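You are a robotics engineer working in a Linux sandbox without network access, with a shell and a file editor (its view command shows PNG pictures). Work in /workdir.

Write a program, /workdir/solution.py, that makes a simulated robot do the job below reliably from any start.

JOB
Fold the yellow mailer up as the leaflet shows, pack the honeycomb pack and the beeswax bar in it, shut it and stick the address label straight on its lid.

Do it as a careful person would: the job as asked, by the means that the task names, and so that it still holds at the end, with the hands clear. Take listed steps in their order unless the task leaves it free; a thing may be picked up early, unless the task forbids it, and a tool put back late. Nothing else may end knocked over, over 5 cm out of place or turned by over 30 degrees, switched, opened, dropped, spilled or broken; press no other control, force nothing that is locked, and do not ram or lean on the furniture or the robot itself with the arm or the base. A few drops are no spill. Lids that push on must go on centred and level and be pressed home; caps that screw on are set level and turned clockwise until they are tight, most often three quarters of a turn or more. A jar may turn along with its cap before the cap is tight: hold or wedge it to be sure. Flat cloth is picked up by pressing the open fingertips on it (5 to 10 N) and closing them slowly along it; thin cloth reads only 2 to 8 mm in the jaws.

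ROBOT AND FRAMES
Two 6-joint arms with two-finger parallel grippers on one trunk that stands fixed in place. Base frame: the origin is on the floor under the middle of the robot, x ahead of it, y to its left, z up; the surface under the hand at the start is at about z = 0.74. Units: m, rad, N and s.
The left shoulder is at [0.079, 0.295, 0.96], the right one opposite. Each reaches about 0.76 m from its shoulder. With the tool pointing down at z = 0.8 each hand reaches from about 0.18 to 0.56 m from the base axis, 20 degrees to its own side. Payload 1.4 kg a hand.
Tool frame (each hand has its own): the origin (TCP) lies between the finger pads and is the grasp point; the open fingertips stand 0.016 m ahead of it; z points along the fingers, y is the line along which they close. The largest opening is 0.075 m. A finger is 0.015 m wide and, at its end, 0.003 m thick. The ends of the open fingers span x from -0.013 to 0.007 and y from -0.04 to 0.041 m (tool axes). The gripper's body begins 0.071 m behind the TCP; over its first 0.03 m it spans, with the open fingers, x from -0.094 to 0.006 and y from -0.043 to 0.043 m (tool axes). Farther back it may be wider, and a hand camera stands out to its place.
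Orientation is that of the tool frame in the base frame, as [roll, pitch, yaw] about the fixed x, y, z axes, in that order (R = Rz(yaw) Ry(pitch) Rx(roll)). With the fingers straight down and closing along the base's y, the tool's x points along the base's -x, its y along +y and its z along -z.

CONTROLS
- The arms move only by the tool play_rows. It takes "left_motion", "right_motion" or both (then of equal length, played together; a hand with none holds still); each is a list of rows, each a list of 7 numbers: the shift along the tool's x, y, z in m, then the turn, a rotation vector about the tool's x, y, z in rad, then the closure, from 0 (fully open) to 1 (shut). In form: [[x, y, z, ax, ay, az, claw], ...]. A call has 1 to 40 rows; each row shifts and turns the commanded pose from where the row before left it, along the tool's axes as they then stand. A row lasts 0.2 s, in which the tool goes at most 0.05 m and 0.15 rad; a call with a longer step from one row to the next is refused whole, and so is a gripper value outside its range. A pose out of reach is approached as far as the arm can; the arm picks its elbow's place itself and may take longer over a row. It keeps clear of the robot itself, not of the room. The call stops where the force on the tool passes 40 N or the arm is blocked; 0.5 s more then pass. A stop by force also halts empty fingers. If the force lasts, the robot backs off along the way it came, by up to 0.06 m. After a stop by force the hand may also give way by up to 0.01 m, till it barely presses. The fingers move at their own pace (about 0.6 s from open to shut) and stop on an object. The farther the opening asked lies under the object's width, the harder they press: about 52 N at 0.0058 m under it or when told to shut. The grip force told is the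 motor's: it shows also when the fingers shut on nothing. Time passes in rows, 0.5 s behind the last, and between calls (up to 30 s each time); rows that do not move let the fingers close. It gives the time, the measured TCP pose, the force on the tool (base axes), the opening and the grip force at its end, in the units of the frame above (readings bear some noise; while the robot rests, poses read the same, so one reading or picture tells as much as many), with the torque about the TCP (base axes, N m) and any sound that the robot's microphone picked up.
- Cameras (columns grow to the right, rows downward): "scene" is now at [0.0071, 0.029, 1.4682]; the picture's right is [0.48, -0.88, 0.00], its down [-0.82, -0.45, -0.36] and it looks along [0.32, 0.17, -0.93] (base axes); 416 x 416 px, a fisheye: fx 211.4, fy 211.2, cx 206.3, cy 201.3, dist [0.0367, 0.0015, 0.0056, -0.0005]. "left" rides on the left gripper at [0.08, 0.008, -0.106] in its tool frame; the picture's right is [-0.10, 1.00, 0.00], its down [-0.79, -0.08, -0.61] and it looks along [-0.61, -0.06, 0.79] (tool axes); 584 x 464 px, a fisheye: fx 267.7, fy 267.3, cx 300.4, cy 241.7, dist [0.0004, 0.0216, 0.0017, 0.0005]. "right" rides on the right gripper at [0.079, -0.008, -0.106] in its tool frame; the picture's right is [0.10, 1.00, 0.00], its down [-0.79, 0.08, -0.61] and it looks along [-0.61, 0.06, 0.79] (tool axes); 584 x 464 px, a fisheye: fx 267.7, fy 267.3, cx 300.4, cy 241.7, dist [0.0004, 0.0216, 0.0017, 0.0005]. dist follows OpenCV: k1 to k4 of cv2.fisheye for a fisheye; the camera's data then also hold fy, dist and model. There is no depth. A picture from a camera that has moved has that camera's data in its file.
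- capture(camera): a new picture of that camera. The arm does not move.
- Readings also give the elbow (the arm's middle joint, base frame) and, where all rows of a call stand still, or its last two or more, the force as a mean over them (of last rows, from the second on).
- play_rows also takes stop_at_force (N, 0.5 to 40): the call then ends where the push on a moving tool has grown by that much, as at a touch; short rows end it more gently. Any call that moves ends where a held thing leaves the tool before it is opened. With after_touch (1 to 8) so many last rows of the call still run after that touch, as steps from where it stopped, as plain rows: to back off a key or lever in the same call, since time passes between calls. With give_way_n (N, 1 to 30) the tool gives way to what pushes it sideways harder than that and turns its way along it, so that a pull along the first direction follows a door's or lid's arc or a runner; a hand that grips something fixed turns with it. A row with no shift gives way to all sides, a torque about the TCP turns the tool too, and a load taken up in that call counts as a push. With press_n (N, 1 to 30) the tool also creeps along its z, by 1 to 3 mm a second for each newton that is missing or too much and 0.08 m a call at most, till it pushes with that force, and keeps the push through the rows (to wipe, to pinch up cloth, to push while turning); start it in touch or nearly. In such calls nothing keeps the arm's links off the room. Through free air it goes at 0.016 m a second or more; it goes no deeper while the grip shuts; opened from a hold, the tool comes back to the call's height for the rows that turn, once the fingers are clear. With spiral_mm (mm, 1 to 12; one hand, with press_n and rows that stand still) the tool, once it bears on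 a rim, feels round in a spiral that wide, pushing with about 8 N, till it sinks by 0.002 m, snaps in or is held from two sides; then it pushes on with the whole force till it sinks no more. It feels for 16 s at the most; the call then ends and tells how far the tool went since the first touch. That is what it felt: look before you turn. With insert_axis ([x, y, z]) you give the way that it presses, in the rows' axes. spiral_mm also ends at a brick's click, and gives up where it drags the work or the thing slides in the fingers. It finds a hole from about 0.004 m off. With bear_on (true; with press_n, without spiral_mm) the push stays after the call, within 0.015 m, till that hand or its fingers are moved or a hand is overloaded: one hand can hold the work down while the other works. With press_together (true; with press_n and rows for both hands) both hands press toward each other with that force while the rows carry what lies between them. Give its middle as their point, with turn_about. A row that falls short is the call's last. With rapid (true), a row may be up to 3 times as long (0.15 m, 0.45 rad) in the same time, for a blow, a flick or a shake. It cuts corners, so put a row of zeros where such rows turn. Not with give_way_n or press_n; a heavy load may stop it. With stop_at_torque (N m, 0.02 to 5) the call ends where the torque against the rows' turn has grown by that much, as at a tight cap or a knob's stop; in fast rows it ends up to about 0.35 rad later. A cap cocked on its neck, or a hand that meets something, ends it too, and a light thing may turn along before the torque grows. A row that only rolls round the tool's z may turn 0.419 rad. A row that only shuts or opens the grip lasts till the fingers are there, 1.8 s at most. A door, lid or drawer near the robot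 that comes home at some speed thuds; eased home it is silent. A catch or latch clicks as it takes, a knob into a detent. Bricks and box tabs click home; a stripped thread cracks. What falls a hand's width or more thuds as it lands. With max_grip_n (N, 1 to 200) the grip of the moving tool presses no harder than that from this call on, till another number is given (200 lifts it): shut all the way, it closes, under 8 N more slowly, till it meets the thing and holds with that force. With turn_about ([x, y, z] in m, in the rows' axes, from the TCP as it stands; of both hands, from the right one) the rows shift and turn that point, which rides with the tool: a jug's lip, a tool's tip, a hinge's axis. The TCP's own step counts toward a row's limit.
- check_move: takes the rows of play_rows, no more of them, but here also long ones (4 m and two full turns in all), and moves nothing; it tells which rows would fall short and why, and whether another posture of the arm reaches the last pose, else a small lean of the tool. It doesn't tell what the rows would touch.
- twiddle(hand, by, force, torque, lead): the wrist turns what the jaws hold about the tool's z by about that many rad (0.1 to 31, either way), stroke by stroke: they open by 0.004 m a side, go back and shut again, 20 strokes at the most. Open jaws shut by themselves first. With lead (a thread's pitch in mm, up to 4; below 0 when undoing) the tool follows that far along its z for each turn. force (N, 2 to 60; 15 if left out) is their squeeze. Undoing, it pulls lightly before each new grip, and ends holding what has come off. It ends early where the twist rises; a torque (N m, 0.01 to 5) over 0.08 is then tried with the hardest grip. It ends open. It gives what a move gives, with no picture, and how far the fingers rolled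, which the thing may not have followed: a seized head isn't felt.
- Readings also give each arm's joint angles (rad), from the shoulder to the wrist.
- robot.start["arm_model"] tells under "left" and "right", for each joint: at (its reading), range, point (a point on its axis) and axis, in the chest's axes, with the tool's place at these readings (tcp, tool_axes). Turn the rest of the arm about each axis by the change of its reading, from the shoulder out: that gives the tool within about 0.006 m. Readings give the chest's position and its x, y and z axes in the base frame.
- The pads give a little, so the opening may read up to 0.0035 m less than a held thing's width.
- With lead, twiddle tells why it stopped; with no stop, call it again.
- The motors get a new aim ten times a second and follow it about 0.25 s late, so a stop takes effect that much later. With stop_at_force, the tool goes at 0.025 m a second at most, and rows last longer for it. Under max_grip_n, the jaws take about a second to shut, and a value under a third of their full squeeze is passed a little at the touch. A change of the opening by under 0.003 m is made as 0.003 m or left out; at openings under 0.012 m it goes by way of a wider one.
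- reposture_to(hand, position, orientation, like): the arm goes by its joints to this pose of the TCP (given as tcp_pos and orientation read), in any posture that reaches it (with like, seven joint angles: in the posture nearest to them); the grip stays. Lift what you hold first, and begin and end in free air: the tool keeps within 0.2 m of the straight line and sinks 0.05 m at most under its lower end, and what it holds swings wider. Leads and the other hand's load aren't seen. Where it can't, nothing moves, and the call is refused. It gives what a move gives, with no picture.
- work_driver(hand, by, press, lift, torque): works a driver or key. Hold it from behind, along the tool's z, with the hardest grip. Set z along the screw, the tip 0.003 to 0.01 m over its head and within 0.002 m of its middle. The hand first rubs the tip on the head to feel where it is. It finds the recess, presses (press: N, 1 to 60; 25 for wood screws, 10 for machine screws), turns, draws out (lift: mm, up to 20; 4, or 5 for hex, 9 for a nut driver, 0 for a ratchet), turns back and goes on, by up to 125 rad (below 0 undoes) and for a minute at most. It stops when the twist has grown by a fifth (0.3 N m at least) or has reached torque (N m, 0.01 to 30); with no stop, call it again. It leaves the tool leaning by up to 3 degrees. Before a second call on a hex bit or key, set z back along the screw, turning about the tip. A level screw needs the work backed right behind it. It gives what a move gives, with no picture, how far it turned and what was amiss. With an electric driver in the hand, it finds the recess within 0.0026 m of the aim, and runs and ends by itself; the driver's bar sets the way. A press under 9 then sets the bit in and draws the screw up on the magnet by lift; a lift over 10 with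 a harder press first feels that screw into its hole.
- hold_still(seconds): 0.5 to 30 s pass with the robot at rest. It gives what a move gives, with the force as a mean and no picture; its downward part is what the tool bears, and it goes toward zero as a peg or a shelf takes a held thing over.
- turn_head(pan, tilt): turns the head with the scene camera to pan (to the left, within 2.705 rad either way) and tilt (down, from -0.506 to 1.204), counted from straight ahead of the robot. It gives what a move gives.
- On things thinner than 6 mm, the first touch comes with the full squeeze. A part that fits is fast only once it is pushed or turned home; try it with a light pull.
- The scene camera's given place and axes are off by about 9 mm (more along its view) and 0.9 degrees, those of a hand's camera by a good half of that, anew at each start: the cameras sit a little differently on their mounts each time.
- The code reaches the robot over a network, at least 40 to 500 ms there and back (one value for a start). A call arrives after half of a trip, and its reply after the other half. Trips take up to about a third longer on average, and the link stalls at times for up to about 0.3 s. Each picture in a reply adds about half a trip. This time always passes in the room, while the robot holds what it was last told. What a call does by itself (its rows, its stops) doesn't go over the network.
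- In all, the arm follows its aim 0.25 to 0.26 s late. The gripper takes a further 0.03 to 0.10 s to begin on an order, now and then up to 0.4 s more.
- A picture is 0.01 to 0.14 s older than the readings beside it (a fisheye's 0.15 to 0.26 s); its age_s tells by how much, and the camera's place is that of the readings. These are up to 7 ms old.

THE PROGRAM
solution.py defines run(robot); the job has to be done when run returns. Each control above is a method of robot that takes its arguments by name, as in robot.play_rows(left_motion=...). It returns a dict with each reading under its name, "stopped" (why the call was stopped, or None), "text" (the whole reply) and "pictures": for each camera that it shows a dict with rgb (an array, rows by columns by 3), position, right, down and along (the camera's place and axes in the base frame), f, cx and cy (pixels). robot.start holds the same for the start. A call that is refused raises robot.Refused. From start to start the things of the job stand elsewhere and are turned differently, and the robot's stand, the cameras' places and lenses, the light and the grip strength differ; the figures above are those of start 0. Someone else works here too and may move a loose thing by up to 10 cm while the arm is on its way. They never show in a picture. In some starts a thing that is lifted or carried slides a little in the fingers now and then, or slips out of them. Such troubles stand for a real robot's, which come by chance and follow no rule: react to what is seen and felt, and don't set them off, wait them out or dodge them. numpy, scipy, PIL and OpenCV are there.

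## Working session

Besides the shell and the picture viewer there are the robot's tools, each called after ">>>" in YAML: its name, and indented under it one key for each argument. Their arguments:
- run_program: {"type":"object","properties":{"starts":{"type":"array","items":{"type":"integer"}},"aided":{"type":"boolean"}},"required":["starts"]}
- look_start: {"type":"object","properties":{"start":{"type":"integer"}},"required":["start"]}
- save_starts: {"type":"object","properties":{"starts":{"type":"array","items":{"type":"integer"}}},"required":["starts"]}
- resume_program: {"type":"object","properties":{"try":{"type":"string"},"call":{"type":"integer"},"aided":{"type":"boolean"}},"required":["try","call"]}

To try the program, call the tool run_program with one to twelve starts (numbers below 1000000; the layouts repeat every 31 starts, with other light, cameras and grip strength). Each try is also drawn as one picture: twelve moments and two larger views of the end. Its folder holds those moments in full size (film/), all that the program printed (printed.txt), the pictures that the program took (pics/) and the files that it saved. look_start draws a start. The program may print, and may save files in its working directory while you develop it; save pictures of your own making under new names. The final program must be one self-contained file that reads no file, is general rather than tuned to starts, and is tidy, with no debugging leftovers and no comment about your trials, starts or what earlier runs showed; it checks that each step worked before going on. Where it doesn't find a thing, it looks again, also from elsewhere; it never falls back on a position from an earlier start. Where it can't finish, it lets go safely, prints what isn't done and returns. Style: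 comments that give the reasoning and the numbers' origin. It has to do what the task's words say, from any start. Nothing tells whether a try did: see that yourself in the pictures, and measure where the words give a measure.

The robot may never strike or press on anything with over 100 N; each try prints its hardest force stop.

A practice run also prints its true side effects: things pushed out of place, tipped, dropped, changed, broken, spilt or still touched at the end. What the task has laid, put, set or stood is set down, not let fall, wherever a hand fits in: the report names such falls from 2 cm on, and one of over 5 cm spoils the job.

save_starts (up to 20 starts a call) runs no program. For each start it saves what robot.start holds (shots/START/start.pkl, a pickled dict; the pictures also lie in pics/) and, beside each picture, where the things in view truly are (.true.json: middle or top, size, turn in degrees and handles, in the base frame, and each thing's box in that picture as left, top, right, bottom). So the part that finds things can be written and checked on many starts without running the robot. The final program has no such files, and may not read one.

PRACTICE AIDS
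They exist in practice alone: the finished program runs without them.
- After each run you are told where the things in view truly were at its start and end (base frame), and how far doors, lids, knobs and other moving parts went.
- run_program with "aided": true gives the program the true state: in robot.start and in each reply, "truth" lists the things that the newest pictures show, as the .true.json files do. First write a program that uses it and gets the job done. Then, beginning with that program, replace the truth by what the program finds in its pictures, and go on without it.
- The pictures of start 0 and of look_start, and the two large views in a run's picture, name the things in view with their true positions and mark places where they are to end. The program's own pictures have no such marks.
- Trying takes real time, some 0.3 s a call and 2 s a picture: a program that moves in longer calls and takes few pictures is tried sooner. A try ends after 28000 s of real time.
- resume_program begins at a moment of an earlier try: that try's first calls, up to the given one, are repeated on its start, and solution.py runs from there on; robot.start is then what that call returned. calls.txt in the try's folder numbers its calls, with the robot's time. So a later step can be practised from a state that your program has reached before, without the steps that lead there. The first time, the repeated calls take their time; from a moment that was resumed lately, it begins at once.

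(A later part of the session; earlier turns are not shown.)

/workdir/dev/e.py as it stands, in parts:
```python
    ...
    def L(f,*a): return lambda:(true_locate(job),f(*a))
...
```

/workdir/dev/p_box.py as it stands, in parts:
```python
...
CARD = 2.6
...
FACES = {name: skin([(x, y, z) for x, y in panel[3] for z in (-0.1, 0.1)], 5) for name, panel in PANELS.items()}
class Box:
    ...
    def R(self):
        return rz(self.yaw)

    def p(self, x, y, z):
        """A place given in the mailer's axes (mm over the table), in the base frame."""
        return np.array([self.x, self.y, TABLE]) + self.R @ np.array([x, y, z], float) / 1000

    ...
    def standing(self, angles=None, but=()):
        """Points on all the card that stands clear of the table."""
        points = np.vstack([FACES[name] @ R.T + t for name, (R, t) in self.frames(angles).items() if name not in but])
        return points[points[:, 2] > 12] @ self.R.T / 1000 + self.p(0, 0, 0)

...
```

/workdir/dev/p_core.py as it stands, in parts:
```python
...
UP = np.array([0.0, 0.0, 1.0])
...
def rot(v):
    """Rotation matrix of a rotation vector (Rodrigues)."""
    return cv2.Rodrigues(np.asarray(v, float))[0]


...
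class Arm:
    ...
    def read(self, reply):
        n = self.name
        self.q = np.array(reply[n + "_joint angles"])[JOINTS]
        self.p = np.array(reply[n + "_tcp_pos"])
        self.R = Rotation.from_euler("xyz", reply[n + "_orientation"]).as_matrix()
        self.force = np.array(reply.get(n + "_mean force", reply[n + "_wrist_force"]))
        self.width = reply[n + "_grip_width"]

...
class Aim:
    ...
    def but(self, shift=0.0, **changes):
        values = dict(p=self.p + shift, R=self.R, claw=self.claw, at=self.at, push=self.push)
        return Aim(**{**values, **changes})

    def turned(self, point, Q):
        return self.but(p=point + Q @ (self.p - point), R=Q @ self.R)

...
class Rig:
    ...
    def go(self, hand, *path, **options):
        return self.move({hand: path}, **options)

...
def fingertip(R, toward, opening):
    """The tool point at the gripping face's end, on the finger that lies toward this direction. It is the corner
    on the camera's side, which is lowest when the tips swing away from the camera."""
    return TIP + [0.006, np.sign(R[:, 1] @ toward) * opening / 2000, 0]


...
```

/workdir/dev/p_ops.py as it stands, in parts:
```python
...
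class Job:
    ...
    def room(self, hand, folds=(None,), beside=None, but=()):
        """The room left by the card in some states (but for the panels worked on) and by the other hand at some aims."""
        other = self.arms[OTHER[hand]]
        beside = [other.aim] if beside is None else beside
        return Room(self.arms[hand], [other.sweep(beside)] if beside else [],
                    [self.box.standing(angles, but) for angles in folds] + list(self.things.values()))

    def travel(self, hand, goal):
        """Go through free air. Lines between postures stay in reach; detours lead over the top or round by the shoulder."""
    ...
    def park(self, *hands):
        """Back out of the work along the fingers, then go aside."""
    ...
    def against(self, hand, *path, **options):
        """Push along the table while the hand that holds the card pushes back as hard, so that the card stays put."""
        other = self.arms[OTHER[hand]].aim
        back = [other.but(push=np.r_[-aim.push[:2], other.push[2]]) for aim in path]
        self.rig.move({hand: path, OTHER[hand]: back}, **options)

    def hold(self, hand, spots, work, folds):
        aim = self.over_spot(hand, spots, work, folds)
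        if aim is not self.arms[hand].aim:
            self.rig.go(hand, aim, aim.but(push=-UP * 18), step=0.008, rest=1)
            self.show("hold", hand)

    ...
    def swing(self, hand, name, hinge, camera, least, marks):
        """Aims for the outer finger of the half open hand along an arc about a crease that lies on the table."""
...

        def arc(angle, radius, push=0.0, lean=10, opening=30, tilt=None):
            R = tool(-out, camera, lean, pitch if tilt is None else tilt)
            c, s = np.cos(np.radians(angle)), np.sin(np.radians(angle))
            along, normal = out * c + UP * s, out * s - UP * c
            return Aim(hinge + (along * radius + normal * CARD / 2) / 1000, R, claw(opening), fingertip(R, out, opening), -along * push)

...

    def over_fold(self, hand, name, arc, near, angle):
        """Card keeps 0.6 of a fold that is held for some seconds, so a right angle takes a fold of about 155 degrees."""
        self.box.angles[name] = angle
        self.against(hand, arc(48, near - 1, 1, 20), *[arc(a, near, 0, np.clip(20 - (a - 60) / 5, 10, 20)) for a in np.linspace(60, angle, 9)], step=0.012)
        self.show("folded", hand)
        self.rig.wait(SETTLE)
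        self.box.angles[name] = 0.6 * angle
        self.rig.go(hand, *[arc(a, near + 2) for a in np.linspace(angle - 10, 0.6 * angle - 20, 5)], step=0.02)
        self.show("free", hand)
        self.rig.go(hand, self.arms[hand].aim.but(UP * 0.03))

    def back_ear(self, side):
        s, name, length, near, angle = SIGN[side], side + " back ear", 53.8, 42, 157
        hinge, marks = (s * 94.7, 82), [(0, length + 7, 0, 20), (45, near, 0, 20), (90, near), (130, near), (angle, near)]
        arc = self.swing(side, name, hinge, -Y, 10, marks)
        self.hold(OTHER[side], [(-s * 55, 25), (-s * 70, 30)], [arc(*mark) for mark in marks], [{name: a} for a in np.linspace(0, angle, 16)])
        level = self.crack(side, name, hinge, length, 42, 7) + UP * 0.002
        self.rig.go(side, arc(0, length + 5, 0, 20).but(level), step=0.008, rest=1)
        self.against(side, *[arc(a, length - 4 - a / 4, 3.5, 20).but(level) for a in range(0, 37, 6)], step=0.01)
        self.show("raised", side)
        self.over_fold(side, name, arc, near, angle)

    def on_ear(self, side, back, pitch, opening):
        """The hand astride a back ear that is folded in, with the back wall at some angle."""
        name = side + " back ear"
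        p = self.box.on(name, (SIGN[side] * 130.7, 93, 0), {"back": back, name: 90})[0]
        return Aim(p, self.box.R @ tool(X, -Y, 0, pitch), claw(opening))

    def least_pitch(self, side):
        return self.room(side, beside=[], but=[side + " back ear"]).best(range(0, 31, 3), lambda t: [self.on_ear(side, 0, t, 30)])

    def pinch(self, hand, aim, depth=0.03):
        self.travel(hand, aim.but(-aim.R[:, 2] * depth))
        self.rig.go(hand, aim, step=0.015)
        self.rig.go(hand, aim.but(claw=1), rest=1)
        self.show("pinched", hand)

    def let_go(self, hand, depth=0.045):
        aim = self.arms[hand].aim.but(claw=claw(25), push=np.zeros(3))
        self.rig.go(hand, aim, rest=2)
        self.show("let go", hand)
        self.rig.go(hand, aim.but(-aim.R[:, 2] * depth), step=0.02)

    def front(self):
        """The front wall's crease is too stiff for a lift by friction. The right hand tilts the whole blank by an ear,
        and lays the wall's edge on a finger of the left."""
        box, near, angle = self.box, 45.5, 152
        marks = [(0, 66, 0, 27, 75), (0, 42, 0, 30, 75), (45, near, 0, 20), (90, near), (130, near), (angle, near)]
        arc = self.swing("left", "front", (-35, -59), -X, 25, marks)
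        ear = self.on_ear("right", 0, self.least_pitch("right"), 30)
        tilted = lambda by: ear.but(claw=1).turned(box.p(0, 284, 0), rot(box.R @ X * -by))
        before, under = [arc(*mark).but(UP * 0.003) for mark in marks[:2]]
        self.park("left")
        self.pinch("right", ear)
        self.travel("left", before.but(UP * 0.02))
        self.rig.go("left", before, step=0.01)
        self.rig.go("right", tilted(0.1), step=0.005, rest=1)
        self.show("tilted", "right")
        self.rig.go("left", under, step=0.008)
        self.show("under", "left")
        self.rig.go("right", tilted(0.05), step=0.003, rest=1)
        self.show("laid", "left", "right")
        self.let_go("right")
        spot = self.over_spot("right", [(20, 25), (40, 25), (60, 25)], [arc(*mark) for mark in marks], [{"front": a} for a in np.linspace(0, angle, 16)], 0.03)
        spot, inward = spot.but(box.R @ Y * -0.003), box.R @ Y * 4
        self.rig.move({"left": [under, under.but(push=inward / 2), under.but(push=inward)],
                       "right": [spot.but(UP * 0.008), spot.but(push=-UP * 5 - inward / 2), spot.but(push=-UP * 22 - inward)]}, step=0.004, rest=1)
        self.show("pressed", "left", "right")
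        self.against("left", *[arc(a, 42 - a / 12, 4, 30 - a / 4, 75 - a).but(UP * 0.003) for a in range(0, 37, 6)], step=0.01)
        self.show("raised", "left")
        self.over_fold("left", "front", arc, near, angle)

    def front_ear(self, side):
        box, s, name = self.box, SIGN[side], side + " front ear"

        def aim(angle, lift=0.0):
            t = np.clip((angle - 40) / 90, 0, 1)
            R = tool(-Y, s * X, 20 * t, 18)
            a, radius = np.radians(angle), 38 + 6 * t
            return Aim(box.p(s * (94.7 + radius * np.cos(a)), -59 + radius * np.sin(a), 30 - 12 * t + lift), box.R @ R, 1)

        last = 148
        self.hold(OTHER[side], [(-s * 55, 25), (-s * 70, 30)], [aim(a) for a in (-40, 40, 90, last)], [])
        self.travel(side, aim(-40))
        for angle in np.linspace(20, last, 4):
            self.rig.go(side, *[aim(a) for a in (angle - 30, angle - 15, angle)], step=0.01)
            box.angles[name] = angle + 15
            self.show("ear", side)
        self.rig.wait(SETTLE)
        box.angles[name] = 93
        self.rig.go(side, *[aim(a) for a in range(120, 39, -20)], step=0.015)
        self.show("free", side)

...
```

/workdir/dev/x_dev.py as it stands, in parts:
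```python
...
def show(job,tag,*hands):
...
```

```bash
cd /workdir/dev; cat x_dev.py e.py mk.py dry.py lg.sh last.sh; cat view.py | head -100
```

```text
import pickle, os, base64
np.set_printoptions(precision=1, suppress=True, linewidth=170)
_log=open('log.txt','w')
def print(*a):
    _log.write(' '.join(str(x) for x in a)+'\n'); _log.flush()
CAL23= {'left': [-0.00859, -0.00335, 0.0029, -0.00616, -0.035, -0.03432, 0.01141, -0.00484, 0.00382, -0.00326, -0.00169, -0.0, -0.01266, -0.0008, 0.00595, 0.0024, -0.00246, 0.00248], 'right': [0.00056, 0.00233, 0.00771, 0.01328, -0.00236, -0.02443, -0.01015, -0.00852, 0.00025, 0.00671, 0.00073, 0.00116, -0.00323, -0.00493, -0.00214, 0.00082, -0.00023, -0.00127]}
def pname(n):
    n=n[14:]
    return {'front wall':'front','back wall':'back','tuck flap':'tuck'}.get(n) or n.replace('lid wing','wing').replace('wall top','top').replace(' wall','')
def short(n): return n if ' ' not in n else n[0].upper()+''.join(w[0] for w in n.split()[1:])
class Dev:
    true=None; shown={}; rec=[]; calls=0; job=None; extra=''
def read_truth(reply):
    T=reply.get('truth')
    if not T: return
    if Dev.true is None: Dev.true=Box(0,0,0)
    B=Dev.true; P=[];Q=[]
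    for t in T:
        if t['name']=='yellow mailer': B.x,B.y=t['centre'][:2]; B.yaw=t['yaw']; B.tilt=t['tilt']; P.append((0,0)); Q.append(t['centre'][:2])
        elif 'now' in t: B.angles[pname(t['name'])]=t['now']
    fr=B.frames()
    for t in T:
        if 'now' in t:
            n=pname(t['name']); R,o=fr[n]; a=PANELS[n][1]
            if n in('front','back','lid','tuck') or n.split()[1] in('outer','top','inner'): P.append((R@[*a,0]+o)[:2]/1000); Q.append(t['pivot'][:2])
    if len(P)>=4:
        P=np.array(P)@[1,1j];Q=np.array(Q)@[1,1j]; r=np.sum((Q-Q.mean())*np.conj(P-P.mean())); r/=abs(r); o=Q.mean()-r*P.mean()
        B.x,B.y,B.yaw=o.real,o.imag,np.degrees(np.angle(r))
def snap(job,q,w):
    b=Dev.true or job.box
    if b: Dev.rec.append(dict(q=q,w=w,box=(b.x,b.y,b.yaw,dict(b.angles)),tag=job.tag))
class Spy:
    def __init__(s,r): s.r=r; s.start=r.start; s.Refused=r.Refused
    def __getattr__(s,n):
        def f(**k):
            o=getattr(s.r,n)(**k); Dev.calls+=1; read_truth(o)
            for l in o['text'].split('\n'):
                if any(w in l for w in('sound','heard','click','thud','slip','left the')): print('  >>',l[:200])
            if Dev.job and n!='capture':
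                for q,w in o.get('trace',[({h:np.array(o[h+'_joint angles'])[JOINTS] for h in HANDS},{h:o[h+'_grip_width'] for h in HANDS})]): snap(Dev.job,q,w)
            return o
        return f
def show(job,tag,*hands):
    B=Dev.true
    if B is None: return
    o=[f'{len(Dev.rec)-1} {tag}']; M=job.box
    for h in hands:
        a=job.arms[h]; o.append(f"{h[0]}:{M.local(a.where())} lag{M.R.T@(a.where()-a.aim.p)*1000} F{M.R.T@a.force}"+(f" w{a.width*1000:.1f} g{job.rig.reply[h+'_finger_force']:.0f}" if job.rig.reply[h+'_finger_force']>1 else ''))
    d=M.local(B.p(0,0,0)); dy=(B.yaw-M.yaw+180)%360-180
    if np.hypot(*d[:2])>1.5 or abs(dy)>0.7: o.append(f'M({d[0]:.0f},{d[1]:.0f},{dy:.0f})')
    if getattr(B,'tilt',0): o.append(f'tilt{B.tilt}')
    for n,v in B.angles.items():
        if abs(v-Dev.shown.get(n,0))>=1.5: o.append(f'{short(n)}={v:.0f}'); Dev.shown[n]=v
    print(*o)
Job.show=show
def true_locate(job):
    job.rig.robot.capture(camera='scene')
    if Dev.true:
        if job.box: job.show('located')
        job.box=Box(Dev.true.x,Dev.true.y,Dev.true.yaw,Dev.true.angles)
def save_state(job,name):
    st=dict(calls=Dev.calls,true=Dev.true and vars(Dev.true),box=job.box and vars(job.box),shown=Dev.shown,
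            more={k:v for k,v in vars(job).items() if k not in('rig','arms','box','eyes')},eyes={k:v for k,v in vars(job.eyes).items() if k not in('rig','job')} if hasattr(job,'eyes') else None,
            arms={h:{k:(vars(v) if k=='aim' else v) for k,v in vars(a).items()} for h,a in job.arms.items()})
    pickle.dump(st,open(f'state_{name}.pkl','wb'))
def mk(cls,d):
    o=cls.__new__(cls); vars(o).update(d); return o
EXPECT=dict(rbe=['right back ear'],lbe=['left back ear'],lfe=['left front ear'],rfe=['right front ear'],front=['front'],lr=['left inner'],rr=['right inner'])
def run(robot):
    t0=time.time(); robot=Spy(robot); st=STATE and pickle.loads(base64.b64decode(STATE))
    if st and 'arm_model' not in robot.start: robot.start['arm_model']=MODEL; robot.start.setdefault('chest position',[0,0,0.96])
    job=Job(robot); Dev.job=job
    if st:
        Dev.calls=st['calls']; Dev.true=st['true'] and mk(Box,st['true']); job.box=st['box'] and mk(Box,st['box']); Dev.shown=st['shown']; vars(job).update(st['more'])
        if st.get('eyes'): vars(job.eyes).update(st['eyes'])
        for h,d in st['arms'].items(): vars(job.arms[h]).update(d); job.arms[h].aim=mk(Aim,d['aim'])
        if getattr(robot.r,'dry',0)==1: robot.r.load(job); Dev.true=None
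    try:
        for name,f in stages(job):
            if name not in RUN: continue
            save_state(job,name); job.tag=name; print('==',name,job.rig.reply['time'],Dev.calls,round(time.time()-t0)); f()
            if Dev.true and name in EXPECT:
                bad=[(k,Dev.true.angles[k]) for k in EXPECT[name] if Dev.true.angles[k]<70]
                if bad: print('FAILED',bad); break
        save_state(job,'end')
    finally:
        pickle.dump(dict(rec=Dev.rec,err={h:a.err for h,a in job.arms.items()}),open('rec.pkl','wb'))
def stages(job):
    def init():
        for h in HANDS: job.arms[h].err=np.array(CAL23[h]); job.rig.anchor(h)
        job.rig.robot.turn_head(pan=0,tilt=1.2)
        job.box=Box(0.359,-0.012,-89.3)
        for n,(x,y,yaw,sx,sy,sz) in dict(feeder=(0.421,-0.353,-125,.12,.118,.076),label=(0.385,-0.329,-125,.05,.08,.076),bar=(0.333,0.31,158,.075,.032,.02),pack=(0.346,0.441,-119,.084,.057,.027)).items():
            job.things[n]=skin(block((-sx/2,sx/2),(-sy/2,sy/2),(0,sz)),0.006)@rz(yaw).T+[x,y,TABLE]
        job.park()
    def L(f,*a): return lambda:(true_locate(job),f(*a))
    def turn(x,y,yaw):
        while True:
            b=job.box; m0=b.p(0,40,0); m1=Box(x,y,yaw).p(0,40,0); P=[]; n=np.ceil(abs(yaw-b.yaw)/50+1e-6)
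            for t in np.linspace(0,1/n,7)[1:]:
                a=b.yaw+(yaw-b.yaw)*t; c=m0+(m1-m0)*t-rz(a)@[0,0.04,0]; P.append((c[0],c[1],a))
            job.drag(P); true_locate(job)
            if n==1: break
        job.park()
    def shift():
        job.pinch_wall('left'); job.let_go('right'); job.park('right'); job.carry('left',0.39,0.07,-90); job.bear_down('left')
    return [('init',init),('drag',L(turn,0.395,0.01,-90)),('rbe',L(job.back_ear,'right')),('front',L(job.front)),('lfe',L(job.front_ear,'left')),('lbe',L(job.back_ear,'left')),
      ('swap',L(job.park,'right')),('rfe',L(job.front_ear,'right')),
      ('raise',L(job.raise_back)),('lr',L(job.roll,'left')),('shift',L(shift)),('rr',L(job.roll,'right')),('go',L(job.park,'right')),('look',L(job.let_go,'left'))]
"""mk.py FROM TO [RUN [STATE]] : build dev solution running stages FROM..TO, resuming from RUN's state"""
import sys,re,glob,base64,pickle,os
os.chdir('/workdir/dev')
src=''.join(open(f).read() for f in('p_core.py','p_box.py','p_see.py','p_ops.py','x_dev.py','e.py') if os.path.exists(f))
names=re.findall(r"\('(\w+)',",src[src.rindex('return [('):])
run=names[names.index(sys.argv[1]):names.index(sys.argv[2])+1]
state=None;model=None
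if len(sys.argv)>3:
    d=glob.glob(f'/workdir/runs/{int(sys.argv[3]):03d}_*')[0];b=open(f'{d}/state_{sys.argv[4] if len(sys.argv)>4 else sys.argv[1]}.pkl','rb').read();state=base64.b64encode(b).decode()
    print('resume',os.path.basename(d),'call',pickle.loads(b)['calls']);model=pickle.load(open('/workdir/shots/23/start.pkl','rb'))['arm_model']
open('../solution.py','w').write(src+f'\nRUN={run}\nSTATE={state!r}\nMODEL={model!r}\n')
"""kinematic stand-in for the robot: checks reach, row limits and clearances"""
import sys,os,pickle,importlib.util,numpy as np
from scipy.spatial.transform import Rotation as Rot
os.makedirs('/tmp/dry',exist_ok=True);os.chdir('/tmp/dry')
def loadsol(path='/workdir/solution.py'):
    sp=importlib.util.spec_from_file_location('sol',path);m=importlib.util.module_from_spec(sp);sp.loader.exec_module(m);return m
class Fake:
    dry=1
    class Refused(Exception): pass
    def __init__(s,S,start):
        s.S=S;s.start=start;s.r=dict(start,text='');s.t=0;s.n=0
        s.a={h:S.Arm(h,start) for h in('left','right')};s.w={h:0.075 for h in s.a};s.real={h:a.q for h,a in s.a.items()}
        row=S.Arm.row;s.plan={h:[] for h in s.a}
        def spy(a,aim):
            o=row(a,aim);s.plan[a.name].append((o,a.q_goal,aim));return o
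        S.Arm.row=spy
    def load(s,job):
        for h,a in job.arms.items(): s.a[h].cmd=a.cmd;s.real[h]=s.a[h].q=a.q_goal
    def play_rows(s,left_motion=None,right_motion=None,**k):
        s.n+=1;M={h:r for h,r in(('left',left_motion),('right',right_motion)) if r};n=len(left_motion or right_motion);assert n<=40;tr=[]
        for i in range(n):
            for h,rows in M.items():
                r=np.array(rows[i]);assert np.linalg.norm(r[:3])<=0.05 and np.linalg.norm(r[3:6])<=0.15 and 0<=r[6]<=1,r
                a=s.a[h];p,R=a.cmd;p=p+R@r[:3];R=R@s.S.rot(r[3:6]);a.cmd=(p,R);s.w[h]=0.075*(1-r[6])
                for o,q,aim in s.plan[h]:
                    if o is rows[i]: s.real[h]=q;a.last=aim
            tr.append((dict(s.real),dict(s.w)))
        for h in M:
            a=s.a[h];q=list(s.real[h]);p,R=a.chain(s.real[h])[:2];q.insert(2,0);z=a.last.p[2]
            s.r.update({h+'_tcp_pos':list(p),h+'_orientation':list(Rot.from_matrix(R).as_euler('xyz')),h+'_joint angles':q,h+'_grip_width':s.w[h],h+'_wrist_force':list(np.array([0,0,max(0,(0.7425-z)*3000)])-a.last.push)})
            s.plan[h]=s.plan[h][-200:]
        s.t+=0.2*n+0.8;s.r.update(stopped=None,time=s.t);return dict(s.r,trace=tr[::-2][::-1])
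    def reposture_to(s,**k): return dict(s.r)
    def hold_still(s,seconds): s.t+=seconds;return dict(s.r)
    def turn_head(s,**k): return dict(s.r)
    def capture(s,camera): return dict(s.r)
if __name__=='__main__':
    S=loadsol();f=Fake(S,pickle.load(open(f'/workdir/shots/{sys.argv[1]}/start.pkl','rb')))
    S.run(f);print('time',round(f.t),'calls',f.n)
    os.system('grep "reach" log.txt | head -12; python3 /workdir/dev/view.py /tmp/dry')
# compact log of the newest run
cat $(/workdir/dev/last.sh)/log.txt | grep -v "^pitch\|^hold\|touch\| let \|located$" | sed -E 's/([0-9])\.[0-9]? /\1 /g; s/([0-9])\.[0-9]?\]/\1]/g; s/\[ +/[/g; s/ +/ /g; s/ \]/]/g; s/ w0 g3[0-9]//g' | cut -c1-${1:-170}
ls -d /workdir/runs/*|sort -V|tail -${1:-1}
"""offline: clearance check and drawing of recorded states (list of dict(q={h:q},w={h:w},box=(x,y,yaw,angles),tag))"""
import sys,pickle,numpy as np,cv2
from scipy.spatial import cKDTree,ConvexHull
G={}
exec(open('/workdir/dev/p_core.py').read()+open('/workdir/dev/p_box.py').read(),G)
def bx(x,y,z): return np.array([[a,b,c] for a in x for b in y for c in z],float)
def cyl(a,b,r):
    a=np.array(a,float);b=np.array(b,float);d=(b-a)/np.linalg.norm(b-a);u=np.cross(d,[.3,.5,.8]);u/=np.linalg.norm(u);v=np.cross(d,u)
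    c=np.array([r*(np.cos(t)*u+np.sin(t)*v) for t in np.arange(8)*np.pi/4]);return np.r_[a+c,b+c]
F1=np.array([[6,0,16],[6,3,16],[-6,0,16],[-6,3,16],[6,0,-55],[6,22,-55],[-60,0,-35],[-60,24,-35],[-60,0,-55],[-60,28,-55]],float)
F2=np.array([[6,0,-55],[6,22,-55],[-60,0,-35],[-60,24,-35],[-100,0,-45],[-100,28,-45],[-100,0,-71],[-100,28,-71],[6,0,-71],[6,22,-71]],float)
def cloud(V,d):
    H=ConvexHull(V);o=[]
    for s in H.simplices:
        a,b,c=V[s];n=int(max(np.linalg.norm(b-a),np.linalg.norm(c-a),np.linalg.norm(c-b))/d)+1
        o+=[a+(b-a)*i/n+(c-a)*j/n for i in range(n+1) for j in range(n+1-i)]
    o=np.array(o);return o[np.unique(np.round(o/(d*.7)),axis=0,return_index=True)[1]]
FIX=lambda s:[bx((-94,6),(-43,43),(-101,-71)),cyl((-44,0,-101),(-44,0,-200),33),cyl((-10,0,-100),(80,8*s,-122),9),bx((68,98),(8*s-15,8*s+15),(-136,-104))]
FC=np.r_[cloud(F1,4),F1,cloud(F2,7)];XC={s:np.vstack([cloud(V,8) for V in FIX(s)]) for s in(1,-1)}
def hand(arm,q,w,cl=False):
    p,R,ax,pt=arm.true_chain(q);s=1 if arm.name=='left' else -1;T=lambda V:p*1000+V@R.T;pt=pt*1000
    fg=lambda V:[T((V+[0,w*500,0])*[1,k,1]) for k in(1,-1)]
    links=[cyl(pt[3]-ax[3]*38,pt[3]+ax[3]*38,33),cyl(pt[4]-ax[4]*70,pt[4]+ax[4]*20,30),cyl(pt[3],pt[2]+(pt[3]-pt[2])*.05+[0,0,40],30),cyl(pt[1],pt[2],32)]
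    if cl:
        L=[a+(b-a)*t for V in links[:3] for a,b in zip(V[:8],V[8:]) for t in np.linspace(0,1,10)]
        return np.vstack(fg(FC)+[T(XC[s]),L])
    return fg(F1)+fg(F2)+[T(V) for V in FIX(s)]+links
def panels(box):
    fr=box.frames();o={}
    for n,(_,_,_,P) in G['PANELS'].items():
        R,t=fr[n];o[n]=(box.R@R,box.p(*t)*1000,np.array(P,float))
    return o
def clear(arms,st):
    C={h:hand(arms[h],st['q'][h],st['w'][h],True) for h in arms};o={}
    o['hh']=cKDTree(C['left']).query(C['right'],distance_upper_bound=60)[0].min()
    box=G['Box'](*st['box'])
    for h,c in C.items():
        p,R=arms[h].true_chain(st['q'][h])[:2];far=((c-p*1000)@R)[:,2]<-8;k=h[0]
        o[k+'.table']=c[far,2].min()-740
        o[k+'.plat']=np.linalg.norm(np.maximum(np.abs(c-[0,0,880])-[140,400,20],0),axis=1).min()
        for n,(Rp,t,P) in panels(box).items():
            u=(c-t)@Rp;m=np.abs(u[:,2])<12
            if not m.any() or abs(Rp[2,2])>.999 and t[2]<743: continue
            u=u[m];E=np.roll(P,-1,0)-P;N=np.c_[E[:,1],-E[:,0]]/np.linalg.norm(E,axis=1)[:,None]
            d=np.maximum(((u[:,None,:2]-P)*N).sum(2).max(1),0);o[k+'.'+n]=np.hypot(d,np.maximum(np.abs(u[:,2])-1.3,0)).min()
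        for n,(x,y,yaw,sx,sy,sz) in st.get('obs',{}).items():
            u=(c-[x*1000,y*1000,740])@G['rz'](yaw);o[k+'.'+n]=np.linalg.norm(np.maximum(np.abs(u)-[sx/2,sy/2,sz],0),axis=1).min()
    return o
def draw(arms,st,az,el,size=(380,330),sc=0.85,at=(0,20,70)):
    box=G['Box'](*st['box']);c=box.p(*at)*1000;a,e=np.radians([az,el])
    v=np.array([np.cos(a)*np.cos(e),np.sin(a)*np.cos(e),-np.sin(e)]);r=np.array([np.sin(a),-np.cos(a),0]);u=np.cross(r,v)
    W,Hh=size;im=np.full((Hh,W,3),(150,120,90),np.uint8);Z=np.full((Hh,W),1e9)
    def tri(T,col):
        P=np.c_[W/2+(T-c)@r*sc,Hh/2-(T-c)@u*sc];z=(T-c)@v;n=np.cross(T[1]-T[0],T[2]-T[0]);n/=np.linalg.norm(n)+1e-9
        x0,y0=np.maximum(P.min(0).astype(int),0);x1,y1=np.minimum(P.max(0).astype(int)+2,(W,Hh))
        if x1<=x0 or y1<=y0: return
        m=np.zeros((y1-y0,x1-x0),np.uint8);cv2.fillConvexPoly(m,np.round((P-[x0,y0])*16).astype(np.int32),1,shift=4)
        k=np.linalg.lstsq(np.c_[P,np.ones(3)],z,rcond=None)[0];Y,X=np.mgrid[y0:y1,x0:x1];zz=np.clip(k[0]*X+k[1]*Y+k[2],z.min(),z.max())
        m=(m>0)&(zz<Z[y0:y1,x0:x1]);Z[y0:y1,x0:x1][m]=zz[m];im[y0:y1,x0:x1][m]=np.array(col)*(.5+.5*abs(n@[.35,.45,.82]))
    def hull(V,col):
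        for s in ConvexHull(V).simplices: tri(V[s],col)
    for i,(n,(Rp,t,P)) in enumerate(panels(box).items()):
        hull(np.vstack([np.c_[P,np.full(len(P),z)] for z in(-1.3,1.3)])@Rp.T+t,(40+37*i%90,190+23*i%60,250))
    for h in arms:
        for V in hand(arms[h],st['q'][h],st['w'][h])[:-2]: hull(V,(110,110,230) if h=='left' else(130,220,130))
    cv2.putText(im,st.get('tag',''),(3,14),0,0.45,(255,255,255));return im
def getarms(err=None,start=23):
    s=pickle.load(open(f'/workdir/shots/{start}/start.pkl','rb'));A={h:G['Arm'](h,s) for h in('left','right')}
    for h in err or {}: A[h].err=np.array(err[h])
    return A
def sheet(arms,sts,views=((20,25),),cols=4,path='/workdir/v.png',**k):
    ims=[draw(arms,s,*v,**k) for s in sts for v in views];ims+=[ims[0]*0]*(-len(ims)%cols)
    cv2.imwrite(path,np.vstack([np.hstack(ims[i:i+cols]) for i in range(0,len(ims),cols)]))
def report(arms,R,lim=8):
    tags={}
    for i,s in enumerate(R):
        T=tags.setdefault(s['tag'],{})
        for k,v in clear(arms,s).items():
            if v<(25 if k=='hh' or 'plat' in k else lim) and v<T.get(k,(1e9,))[0]: T[k]=(v,i)
    for t,T in tags.items(): print(t,':',', '.join(f'{k} {v:.0f}@{i}' for k,(v,i) in T.items()))
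if __name__=='__main__':
    D=pickle.load(open(sys.argv[1]+'/rec.pkl','rb'));R=D['rec'];A=getarms(D['err'])
    if len(sys.argv)==2: report(A,R)
    else:
        views=eval(sys.argv[2]);sel=[]
        for a in sys.argv[3:]:
            if a.lstrip('-').isdigit(): sel.append(dict(R[int(a)],tag=a+' '+R[int(a)]['tag']))
            else: sel+=[dict(s,tag=f"{i} {s['tag']}") for i,s in enumerate(R) if s['tag'].startswith(a)]
        sheet(A,sel[::max(1,-(-len(sel)*len(views)//12))],views)
```

```bash
cd /workdir/dev; ./lg.sh 260; ls ../runs
```

```text
== front 58 27 0
4 pinched r:[93 93 38] lag[-0 0 1] F[2 -5 0] w2 g50 Rbe=89
out of reach right [493 -85 796] 0.0021 [24 80 13 87 88 24]
7 tilted r:[92 103 54] lag[-2 6 -1] F[1 -4 1] w2 g50 M(2,-7,-0) tilt6 lid=6
8 under l:[-36 -103 2] lag[-1 -2 -1] F[-1 -2 2] M(-3,6,0) tilt4 lid=2 Rbe=86
9 laid l:[-36 -103 2] lag[-1 -2 -1] F[-1 -1 1] w74 g1 r:[93 97 46] lag[-1 2 -0] F[-0 4 0] w2 g50 M(-3,11,-0) tilt3
13 pressed l:[-37 -99 2] lag[-2 1 -0] F[-1 -2 -0] w75 g1 r:[67 7 -8] lag[7 -14 -11] F[0 5 23] M(-3,16,-2) front=3
14 raised l:[-37 -80 28] lag[-2 10 2] F[0 -1 -3] M(-3,17,-3) front=0
15 folded l:[-36 -20 23] lag[-1 -1 -0] F[-0 -2 2] M(-3,17,-3)
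17 free l:[-35 -77 44] lag[-0 -1 -1] F[2 3 -1] M(-3,17,-3)
FAILED [('front', 0.0)]
002_start1
004_start5
005_start5
006_start23
007_start23
008_start23
009_start23
010_start23
011_start23
012_start23
013_start23
014_start23
015_start23
016_start23
017_start23
018_start23
019_start23
020_start23
021_start23
022_start23
023_start23
024_start23
025_start23
026_start23
027_start23
028_start23
029_start23
030_start23
031_start23
```

View /workdir/start0/pics/000_scene.png

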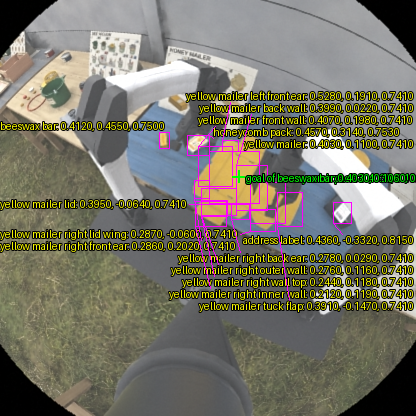

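```bash
cd /workdir/dev; python3 - <<'E'
import re
s=open('p_ops.py').read()
a=s.index('    def front(self):'); b=s.index('    def front_ear(self, side):')
new='''    def crack_front(self):
        """The front wall's crease is too stiff for a lift by friction. So the left hand pins the wall to the table,
        and the right hand swings all the rest of the blank up by an ear."""
        box, angle = self.box, 42
        ear = self.on_ear("right", 0, self.least_pitch("right"), 30)
        hinge, Q = box.p(0, -59, CARD / 2), lambda a: rot(box.R @ X * np.radians(a))
        tipped = lambda a: ear.but(claw=1).turned(hinge, Q(a))
        floor = (FACES["floor"] @ box.R.T / 1000 + box.p(0, 0, 0) - hinge) @ Q(angle + 5).T + hinge
        self.park("right")
        self.hold("left", [(-15, -81)], [tipped(a) for a in (0, angle / 2, angle)], [floor])
        self.pinch("right", ear)
        pin = self.arms["left"].aim
        self.rig.go("right", *[tipped(a) for a in np.linspace(0, angle, 13)], step=0.012, rest=12)
        self.show("tipped", "left", "right")
        self.rig.go("right", *[tipped(a) for a in np.linspace(angle, 20, 4)], step=0.02)
        self.rig.go("left", pin.but(push=np.zeros(3)), pin.but(UP * 0.035, push=np.zeros(3)))
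        self.rig.go("right", *[tipped(a) for a in np.linspace(20, 0, 4)], step=0.015)
        self.show("laid", "right")
        box.angles["front"] = 16
        self.let_go("right")

    def front(self):
        near, angle = 45.5, 152
        marks = [(0, 64, 0, 25, 50), (0, near, 0, 25, 50), (45, near, 0, 20), (90, near), (130, near), (angle, near)]
        arc = self.swing("left", "front", (-35, -59), -X, 10, marks)
        self.park("left")
        self.hold("right", [(20, 25), (40, 25), (60, 25)], [arc(*mark) for mark in marks], [{"front": a} for a in np.linspace(0, angle, 16)])
        before = arc(*marks[0]).but(UP * 0.004)
        self.travel("left", before.but(UP * 0.025))
        self.rig.go("left", before, step=0.01)
        self.against("left", arc(0, near + 2, 1, 25, 50).but(UP * 0.004), step=0.008)
        self.show("under", "left")
        self.against("left", *[arc(a, near, 3, 25 - a / 8, 50 - a / 2).but(UP * 0.003) for a in range(0, 37, 6)], step=0.01)
        self.show("raised", "left")
        self.over_fold("left", "front", arc, near, angle)

'''
s=s[:a]+new+s[b:]
s=s.replace('''[self.box.standing(angles, but) for angles in folds] + list''','''[fold if isinstance(fold, np.ndarray) else self.box.standing(fold, but) for fold in folds] + list''')
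open('p_ops.py','w').write(s)
e=open('e.py').read()
e=e.replace("('front',L(job.front))","('cf',L(job.crack_front)),('front',L(job.front))")
open('e.py','w').write(e)
E
python3 mk.py cf look 30 front && python3 dry.py 23; grep "hold\|tight\|pitch" /tmp/dry/log.txt
```

```text
resume 030_start23 call 27
cf : r.right back ear 0@24
front : l.front 0@83, r.front 5@88, r.right front ear 5@88, hh 24@92
lfe : l.left front ear 0@101
lbe : l.left back ear 0@149
swap : 
rfe : r.right front ear 0@183, hh 23@193
raise : l.left back ear 0@221, r.right back ear 0@233, r.right front ear 7@249
lr : r.right front ear 7@250, r.right back ear 0@250, l.left front ear 0@294, l.left back ear 2@295
shift : r.right front ear 7@309, r.right back ear 0@309, l.left front ear 0@312, l.left outer 0@312, l.left top 0@312, l.left inner 0@312
rr : l.left front ear 0@330, l.left outer 0@330, l.left top 0@330, l.left inner 0@330, r.right front ear 0@374, hh 24@372, r.right back ear 2@375
go : l.left front ear 0@389, l.left outer 0@389, l.left top 0@389, l.left inner 0@389
look : l.left outer 6@395, l.left top 7@398, l.left inner 7@395
time 256 calls 100
hold 1.0 [-15.  -81.    2.6] [ 0.3 -0.1 -0.9] [-0.9 -0.4 -0.2]
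pitch front 10
tight right front 0.29
hold 0.29 [60.  25.   2.6] [ 0.5  0.6 -0.6] [-0.9  0.3 -0.4]
pitch left back ear 10
pitch left back ear 0
hold 1.0 [-55.   25.    2.6] [ 0.4 -0.4 -0.8] [-0.9  0.2 -0.5]
pitch left inner 21
pitch right inner 21
```

>>> resume_program:
  try: "030_start23"
  call: 27
  aided: true

```text
start 23: the program ran to its end; ended at 132 s after 26 calls; force stops 0; side effects: hp mailer is still touched; picture: runs/032_start23/film.png
truly, at the start (base frame, m): yellow mailer middle [0.359, -0.012, 0.741], turned -89.0 degrees; honeycomb pack middle [0.346, 0.441, 0.753], turned -119.0 degrees; yellow mailer inside top [0.363, -0.011, 0.743], turned -89.0 degrees; beeswax bar middle [0.333, 0.31, 0.75], turned 158.0 degrees; address label middle [0.385, -0.329, 0.815], turned -125.0 degrees; yellow mailer right outer wall middle [0.36, -0.139, 0.741], turned to -0.0 degrees (shut 90.0, open 0.0); yellow mailer right front ear middle [0.274, -0.133, 0.741], turned to -0.0 degrees (shut 90.0, open 0.0); yellow mailer right wall top middle [0.361, -0.171, 0.741], turned to 0.0 degrees (shut 90.0, open 0.0); yellow mailer front wall middle [0.271, -0.012, 0.741], turned to 0.0 degrees (shut 90.0, open 0.0); yellow mailer right inner wall middle [0.361, -0.203, 0.741], turned to 0.0 degrees (shut 90.0, open 0.0); yellow mailer right back ear middle [0.447, -0.132, 0.741], turned to 0.0 degrees (shut 90.0, open 0.0); yellow mailer back wall middle [0.447, -0.011, 0.741], turned to -0.0 degrees (shut 90.0, open 0.0); yellow mailer left inner wall middle [0.357, 0.18, 0.741], turned to 0.0 degrees (shut 90.0, open 0.0); yellow mailer left front ear middle [0.271, 0.109, 0.741], turned to -0.0 degrees (shut 90.0, open 0.0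); yellow mailer left outer wall middle [0.358, 0.116, 0.741], turned to -0.0 degrees (shut 90.0, open 0.0); yellow mailer right lid wing middle [0.536, -0.118, 0.741], turned to 0.0 degrees (shut 90.0, open 0.0)
truly, at the end (base frame, m): yellow mailer middle [0.404, 0.013, 0.741], turned -94.0 degrees; honeycomb pack middle [0.346, 0.441, 0.753], turned -119.0 degrees; yellow mailer inside top [0.408, 0.012, 0.743], turned -94.0 degrees; beeswax bar middle [0.333, 0.31, 0.75], turned 158.0 degrees; address label middle [0.385, -0.329, 0.815], turned -125.0 degrees; yellow mailer right outer wall middle [0.395, -0.115, 0.742], turned to 0.1 degrees (shut 90.0, open 0.0); yellow mailer front wall middle [0.331, 0.018, 0.767], turned to 60.6 degrees (shut 90.0, open 0.0); yellow mailer right back ear middle [0.484, -0.088, 0.768], turned to 89.7 degrees (shut 90.0, open 0.0); yellow mailer right wall top middle [0.393, -0.147, 0.742], turned to -0.0 degrees (shut 90.0, open 0.0); yellow mailer back wall middle [0.492, 0.006, 0.741], turned to 0.0 degrees (shut 90.0, open 0.0); yellow mailer right front ear middle [0.323, -0.103, 0.766], turned to 0.0 degrees (shut 90.0, open 0.0); yellow mailer left front ear middle [0.34, 0.138, 0.766], turned to 0.1 degrees (shut 90.0, open 0.0); yellow mailer right inner wall middle [0.391, -0.179, 0.742], turned to -0.0 degrees (shut 90.0, open 0.0); yellow mailer left outer wall middle [0.413, 0.14, 0.742], turned to 0.3 degrees (shut 90.0, open 0.0); yellow mailer right lid wing middle [0.572, -0.108, 0.742], turned to 0.1 degrees (shut 90.0, open 0.0); yellow mailer lid middle [0.578, 0.0, 0.742], turned to -0.0 degrees (shut 90.0, open 0.0)
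truly, parts that move: yellow mailer right outer wall turns from 90 (shut) to 0 (open) degrees: -0 at the start, -0 to 1.7 on the way, 0.1 at the end; yellow mailer right front ear turns from 90 (shut) to 0 (open) degrees: -0 at the start, -0 to -0 on the way, 0 at the end; yellow mailer right wall top turns from 90 (shut) to 0 (open) degrees: 0 at the start, 0 to 0 on the way, -0 at the end; yellow mailer front wall turns from 90 (shut) to 0 (open) degrees: 0 at the start, 0 to 105 on the way, 60.6 at the end; yellow mailer right inner wall turns from 90 (shut) to 0 (open) degrees: 0 at the start, 0 to 0 on the way, -0 at the end; yellow mailer right back ear turns from 90 (shut) to 0 (open) degrees: 0 at the start, 0 to 91.3 on the way, 89.7 at the end; yellow mailer back wall turns from 90 (shut) to 0 (open) degrees: -0 at the start, -0 to 0.7 on the way, 0 at the end; yellow mailer left inner wall turns from 90 (shut) to 0 (open) degrees: 0 at the start, 0 to 0 on the way, -0 at the end
```

```bash
cd /workdir/dev; ./lg.sh 260; python3 view.py $(./last.sh) "((90,5),(0,20))" 12 14 15 16
```

```text
== cf 58 27 0
3 hold l:[-20 -85 -1] lag[-5 -4 -3] F[-1 -0 21]
6 pinched r:[94 92 37] lag[-0 -0 0] F[2 -6 0] w2 g50
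7 tipped l:[-20 -86 -1] lag[-5 -5 -3] F[-1 -0 22] r:[93 30 128] lag[-1 0 -1] F[-2 4 -2] w2 g50 M(0,-20,1) tilt41 front=41 Lo=2 Rbe=90
10 laid r:[93 93 38] lag[-1 0 1] F[3 -7 -0] w2 g50 M(-2,2,-0) front=20
== front 90 41 60
12 located M(-2,2,-0)
tight right front 0.29
15 hold r:[62 19 -4] lag[2 -5 -7] F[0 -0 21]
18 under l:[-36 -107 4] lag[-1 -0 0] F[-1 -3 1]
19 raised l:[-37 -97 26] lag[-2 -0 -3] F[1 -1 -4] w31 g1 front=42
20 folded l:[-42 -45 22] lag[-7 -25 -1] F[-2 -8 5] w29 g3 M(-2,6,-4) front=105 Lo=0
22 free l:[-36 -77 44] lag[-1 -2 -1] F[1 2 -0] M(-2,9,-5) front=62
FAILED [('front', 60.6)]
```

View /workdir/v.png

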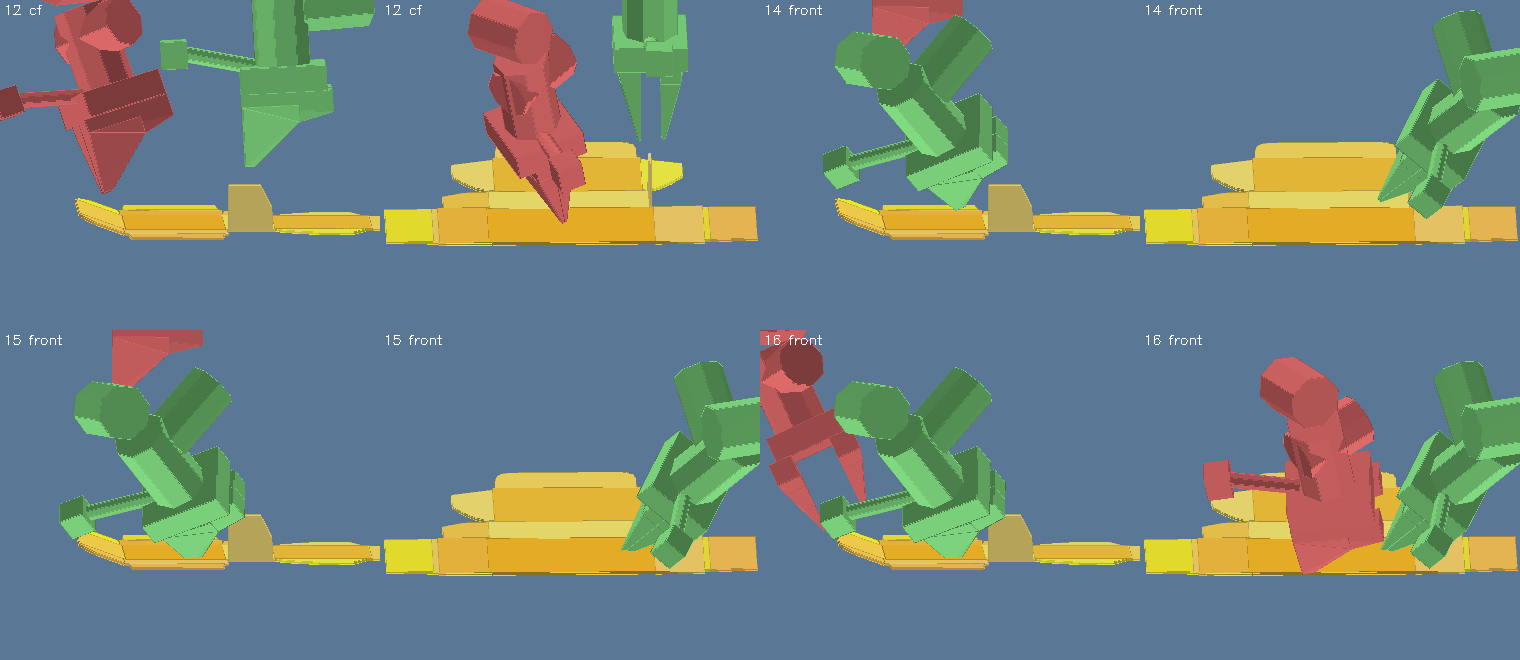

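```bash
cd /workdir/dev; ls $(./last.sh)/film $(./last.sh)/pics | head -40; python3 view.py $(./last.sh) "((90,5),(20,35))" 19 20; cat util.py
```

```text
/workdir/runs/032_start23/film:
00_58s.png
01_59s.png
02_65s.png
03_72s.png
04_81s.png
05_87s.png
06_91s.png
07_106s.png
08_113s.png
09_121s.png
10_129s.png
11_132s.png

/workdir/runs/032_start23/pics:
038_scene.json
038_scene.png
056_scene.json
056_scene.png
import json,pickle,numpy as np,cv2
from PIL import Image
def load(path):
    j=json.load(open(path.replace('.png','.json')))
    p={k:(np.array(v) if isinstance(v,list) else v) for k,v in j.items()}
    p['rgb']=np.array(Image.open(path).convert('RGB'))
    return p
def project(p,P):
    P=np.asarray(P,float)
    d=P-p['position']
    x=d@p['right'];y=d@p['down'];z=d@p['along']
    r=np.hypot(x,y);th=np.arctan2(r,z);k=p['dist'];t2=th*th
    td=th*(1+t2*(k[0]+t2*(k[1]+t2*(k[2]+t2*k[3]))))
    s=td/np.maximum(r,1e-9)
    return np.stack([p['cx']+p['f']*x*s,p['cy']+p['fy']*y*s],-1)
def ray(p,uv):
    uv=np.asarray(uv,float)
    x=(uv[...,0]-p['cx'])/p['f'];y=(uv[...,1]-p['cy'])/p['fy']
    td=np.hypot(x,y);th=td.copy();k=p['dist']
    for _ in range(10):
        t2=th*th
        th=td/(1+t2*(k[0]+t2*(k[1]+t2*(k[2]+t2*k[3]))))
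    s=np.sin(th)/np.maximum(td,1e-9)
    return (x*s)[...,None]*p['right']+(y*s)[...,None]*p['down']+np.cos(th)[...,None]*p['along']
def hit(p,uv,z):
    r=ray(p,uv);t=(z-p['position'][2])/r[...,2]
    return p['position']+r*t[...,None]
def rect(p,o,ex,ey,w,h,res):
    u,v=np.meshgrid((np.arange(w)-w/2)*res,(np.arange(h)-h/2)*res)
    P=np.array(o)+u[...,None]*np.array(ex)+v[...,None]*np.array(ey)
    m=project(p,P).astype(np.float32)
    return cv2.remap(p['rgb'],m[...,0],m[...,1],cv2.INTER_CUBIC)
def truth(s):
    T={}
    for c in ['scene','left','right']:
        for t in json.load(open(f'/workdir/shots/{s}/pics/000_{c}.true.json'))['things']: T[t['name']]=t
    return T
def start(s): return pickle.load(open(f'/workdir/shots/{s}/start.pkl','rb'))
def sheet(ims,cols,path,scale=1):
    ims=[np.array(Image.open(m).convert('RGB')) if isinstance(m,str) else m for m in ims]
    if scale!=1: ims=[cv2.resize(m,None,fx=scale,fy=scale,interpolation=cv2.INTER_AREA if scale<1 else cv2.INTER_CUBIC) for m in ims]
    h=max(m.shape[0] for m in ims);w=max(m.shape[1] for m in ims)
    W=np.zeros((h*((len(ims)+cols-1)//cols),w*cols,3),np.uint8)
    for i,m in enumerate(ims): W[i//cols*h:i//cols*h+m.shape[0],i%cols*w:i%cols*w+m.shape[1]]=m
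    Image.fromarray(W).save(path)
```

View /workdir/v.png

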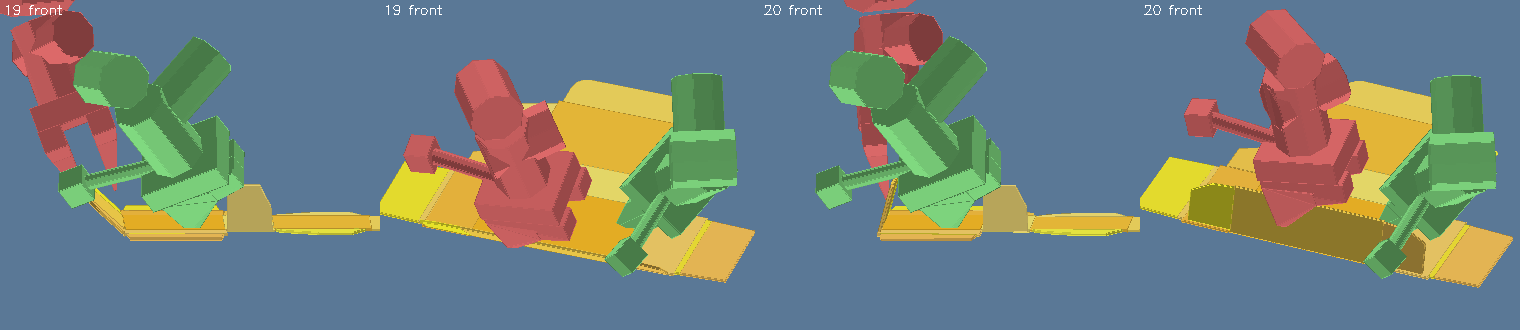

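```bash
cd /workdir/dev; python3 - <<'E'
s=open('p_ops.py').read()
s=s.replace('''def arc(angle, radius, push=0.0, lean=10, opening=30, tilt=None):''','''def arc(angle, radius, push=0.0, lean=10, opening=30, drive=0.0, tilt=None):''')
s=s.replace('''fingertip(R, out, opening), -along * push)''','''fingertip(R, out, opening), -along * push - normal * drive)''')
s=s.replace('''def over_fold(self, hand, name, arc, near, angle):''','''def over_fold(self, hand, name, arc, near, angle, drive):''')
s=s.replace('''        self.against(hand, arc(48, near - 1, 1, 20), *[arc(a, near, 0, np.clip(20 - (a - 60) / 5, 10, 20)) for a in np.linspace(60, angle, 9)], step=0.012)
        self.show("folded", hand)
''','''        path = [arc(a, near, 0, np.clip(20 - (a - 60) / 5, 10, 20), 30, drive) for a in np.linspace(60, angle, 9)]
        self.against(hand, arc(48, near - 1, 1, 20, 30, drive), *path[:4], step=0.012)
        self.show("half", hand)
        self.against(hand, *path[4:], step=0.012)
        self.show("folded", hand)
''')
s=s.replace('self.over_fold(side, name, arc, near, angle)','self.over_fold(side, name, arc, near, angle, 0)')
s=s.replace('self.over_fold("left", "front", arc, near, angle)','self.over_fold("left", "front", arc, near, angle, 4)')
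s=s.replace('arc = self.swing("left", "front", (-35, -59), -X, 10, marks)','arc = self.swing("left", "front", (-62, -59), -X, 18, marks)')
s=s.replace('self.hold("right", [(20, 25), (40, 25), (60, 25)], [arc(*mark)','self.hold("right", [(40, 22), (60, 22)], [arc(*mark)')
s=s.replace('arc(a, near, 3, 25 - a / 8, 50 - a / 2).but','arc(a, near, 3, 25 - a / 8, 50 - a / 2, min(a / 5, 3)).but')
s=s.replace('''        self.rig.go(hand, *[arc(a, near + 2) for a in np.linspace(angle - 10, 0.6 * angle - 20, 5)], step=0.02)''','''        self.against(hand, *[arc(a, near + 2) for a in np.linspace(angle - 10, 0.6 * angle - 20, 5)], step=0.02)''')
open('p_ops.py','w').write(s)
E
python3 mk.py front look 32 && python3 dry.py 23; grep "hold\|tight\|pitch" /tmp/dry/log.txt
```

```text
resume 032_start23 call 41
front : r.right back ear 7@11, l.front 0@26
lfe : r.right back ear 7@42, l.left front ear 0@45
lbe : r.right back ear 7@61, l.left back ear 0@94
swap : r.right back ear 7@100
rfe : r.right front ear 0@126, hh 23@136
raise : l.left back ear 0@164, r.right back ear 0@176, r.right front ear 7@192
lr : r.right front ear 7@193, r.right back ear 0@193, l.left front ear 0@237, l.left back ear 2@238
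shift : r.right front ear 7@252, r.right back ear 0@252, l.left front ear 0@255, l.left outer 0@255, l.left top 0@255, l.left inner 0@255
rr : l.left front ear 0@273, l.left outer 0@273, l.left top 0@273, l.left inner 0@273, r.right front ear 0@317, hh 24@315, r.right back ear 1@318
go : l.left front ear 0@332, l.left outer 0@332, l.left top 0@332, l.left inner 0@332
look : l.left outer 6@338, l.left top 7@341, l.left inner 7@338
time 226 calls 89
pitch front 18
hold 1.0 [40.  22.   2.6] [ 0.1  0.7 -0.8] [-0.8 -0.4 -0.4]
pitch left back ear 10
pitch left back ear 0
hold 1.0 [-55.   25.    2.6] [ 0.4 -0.4 -0.8] [-0.9  0.2 -0.5]
pitch left inner 21
pitch right inner 21
```

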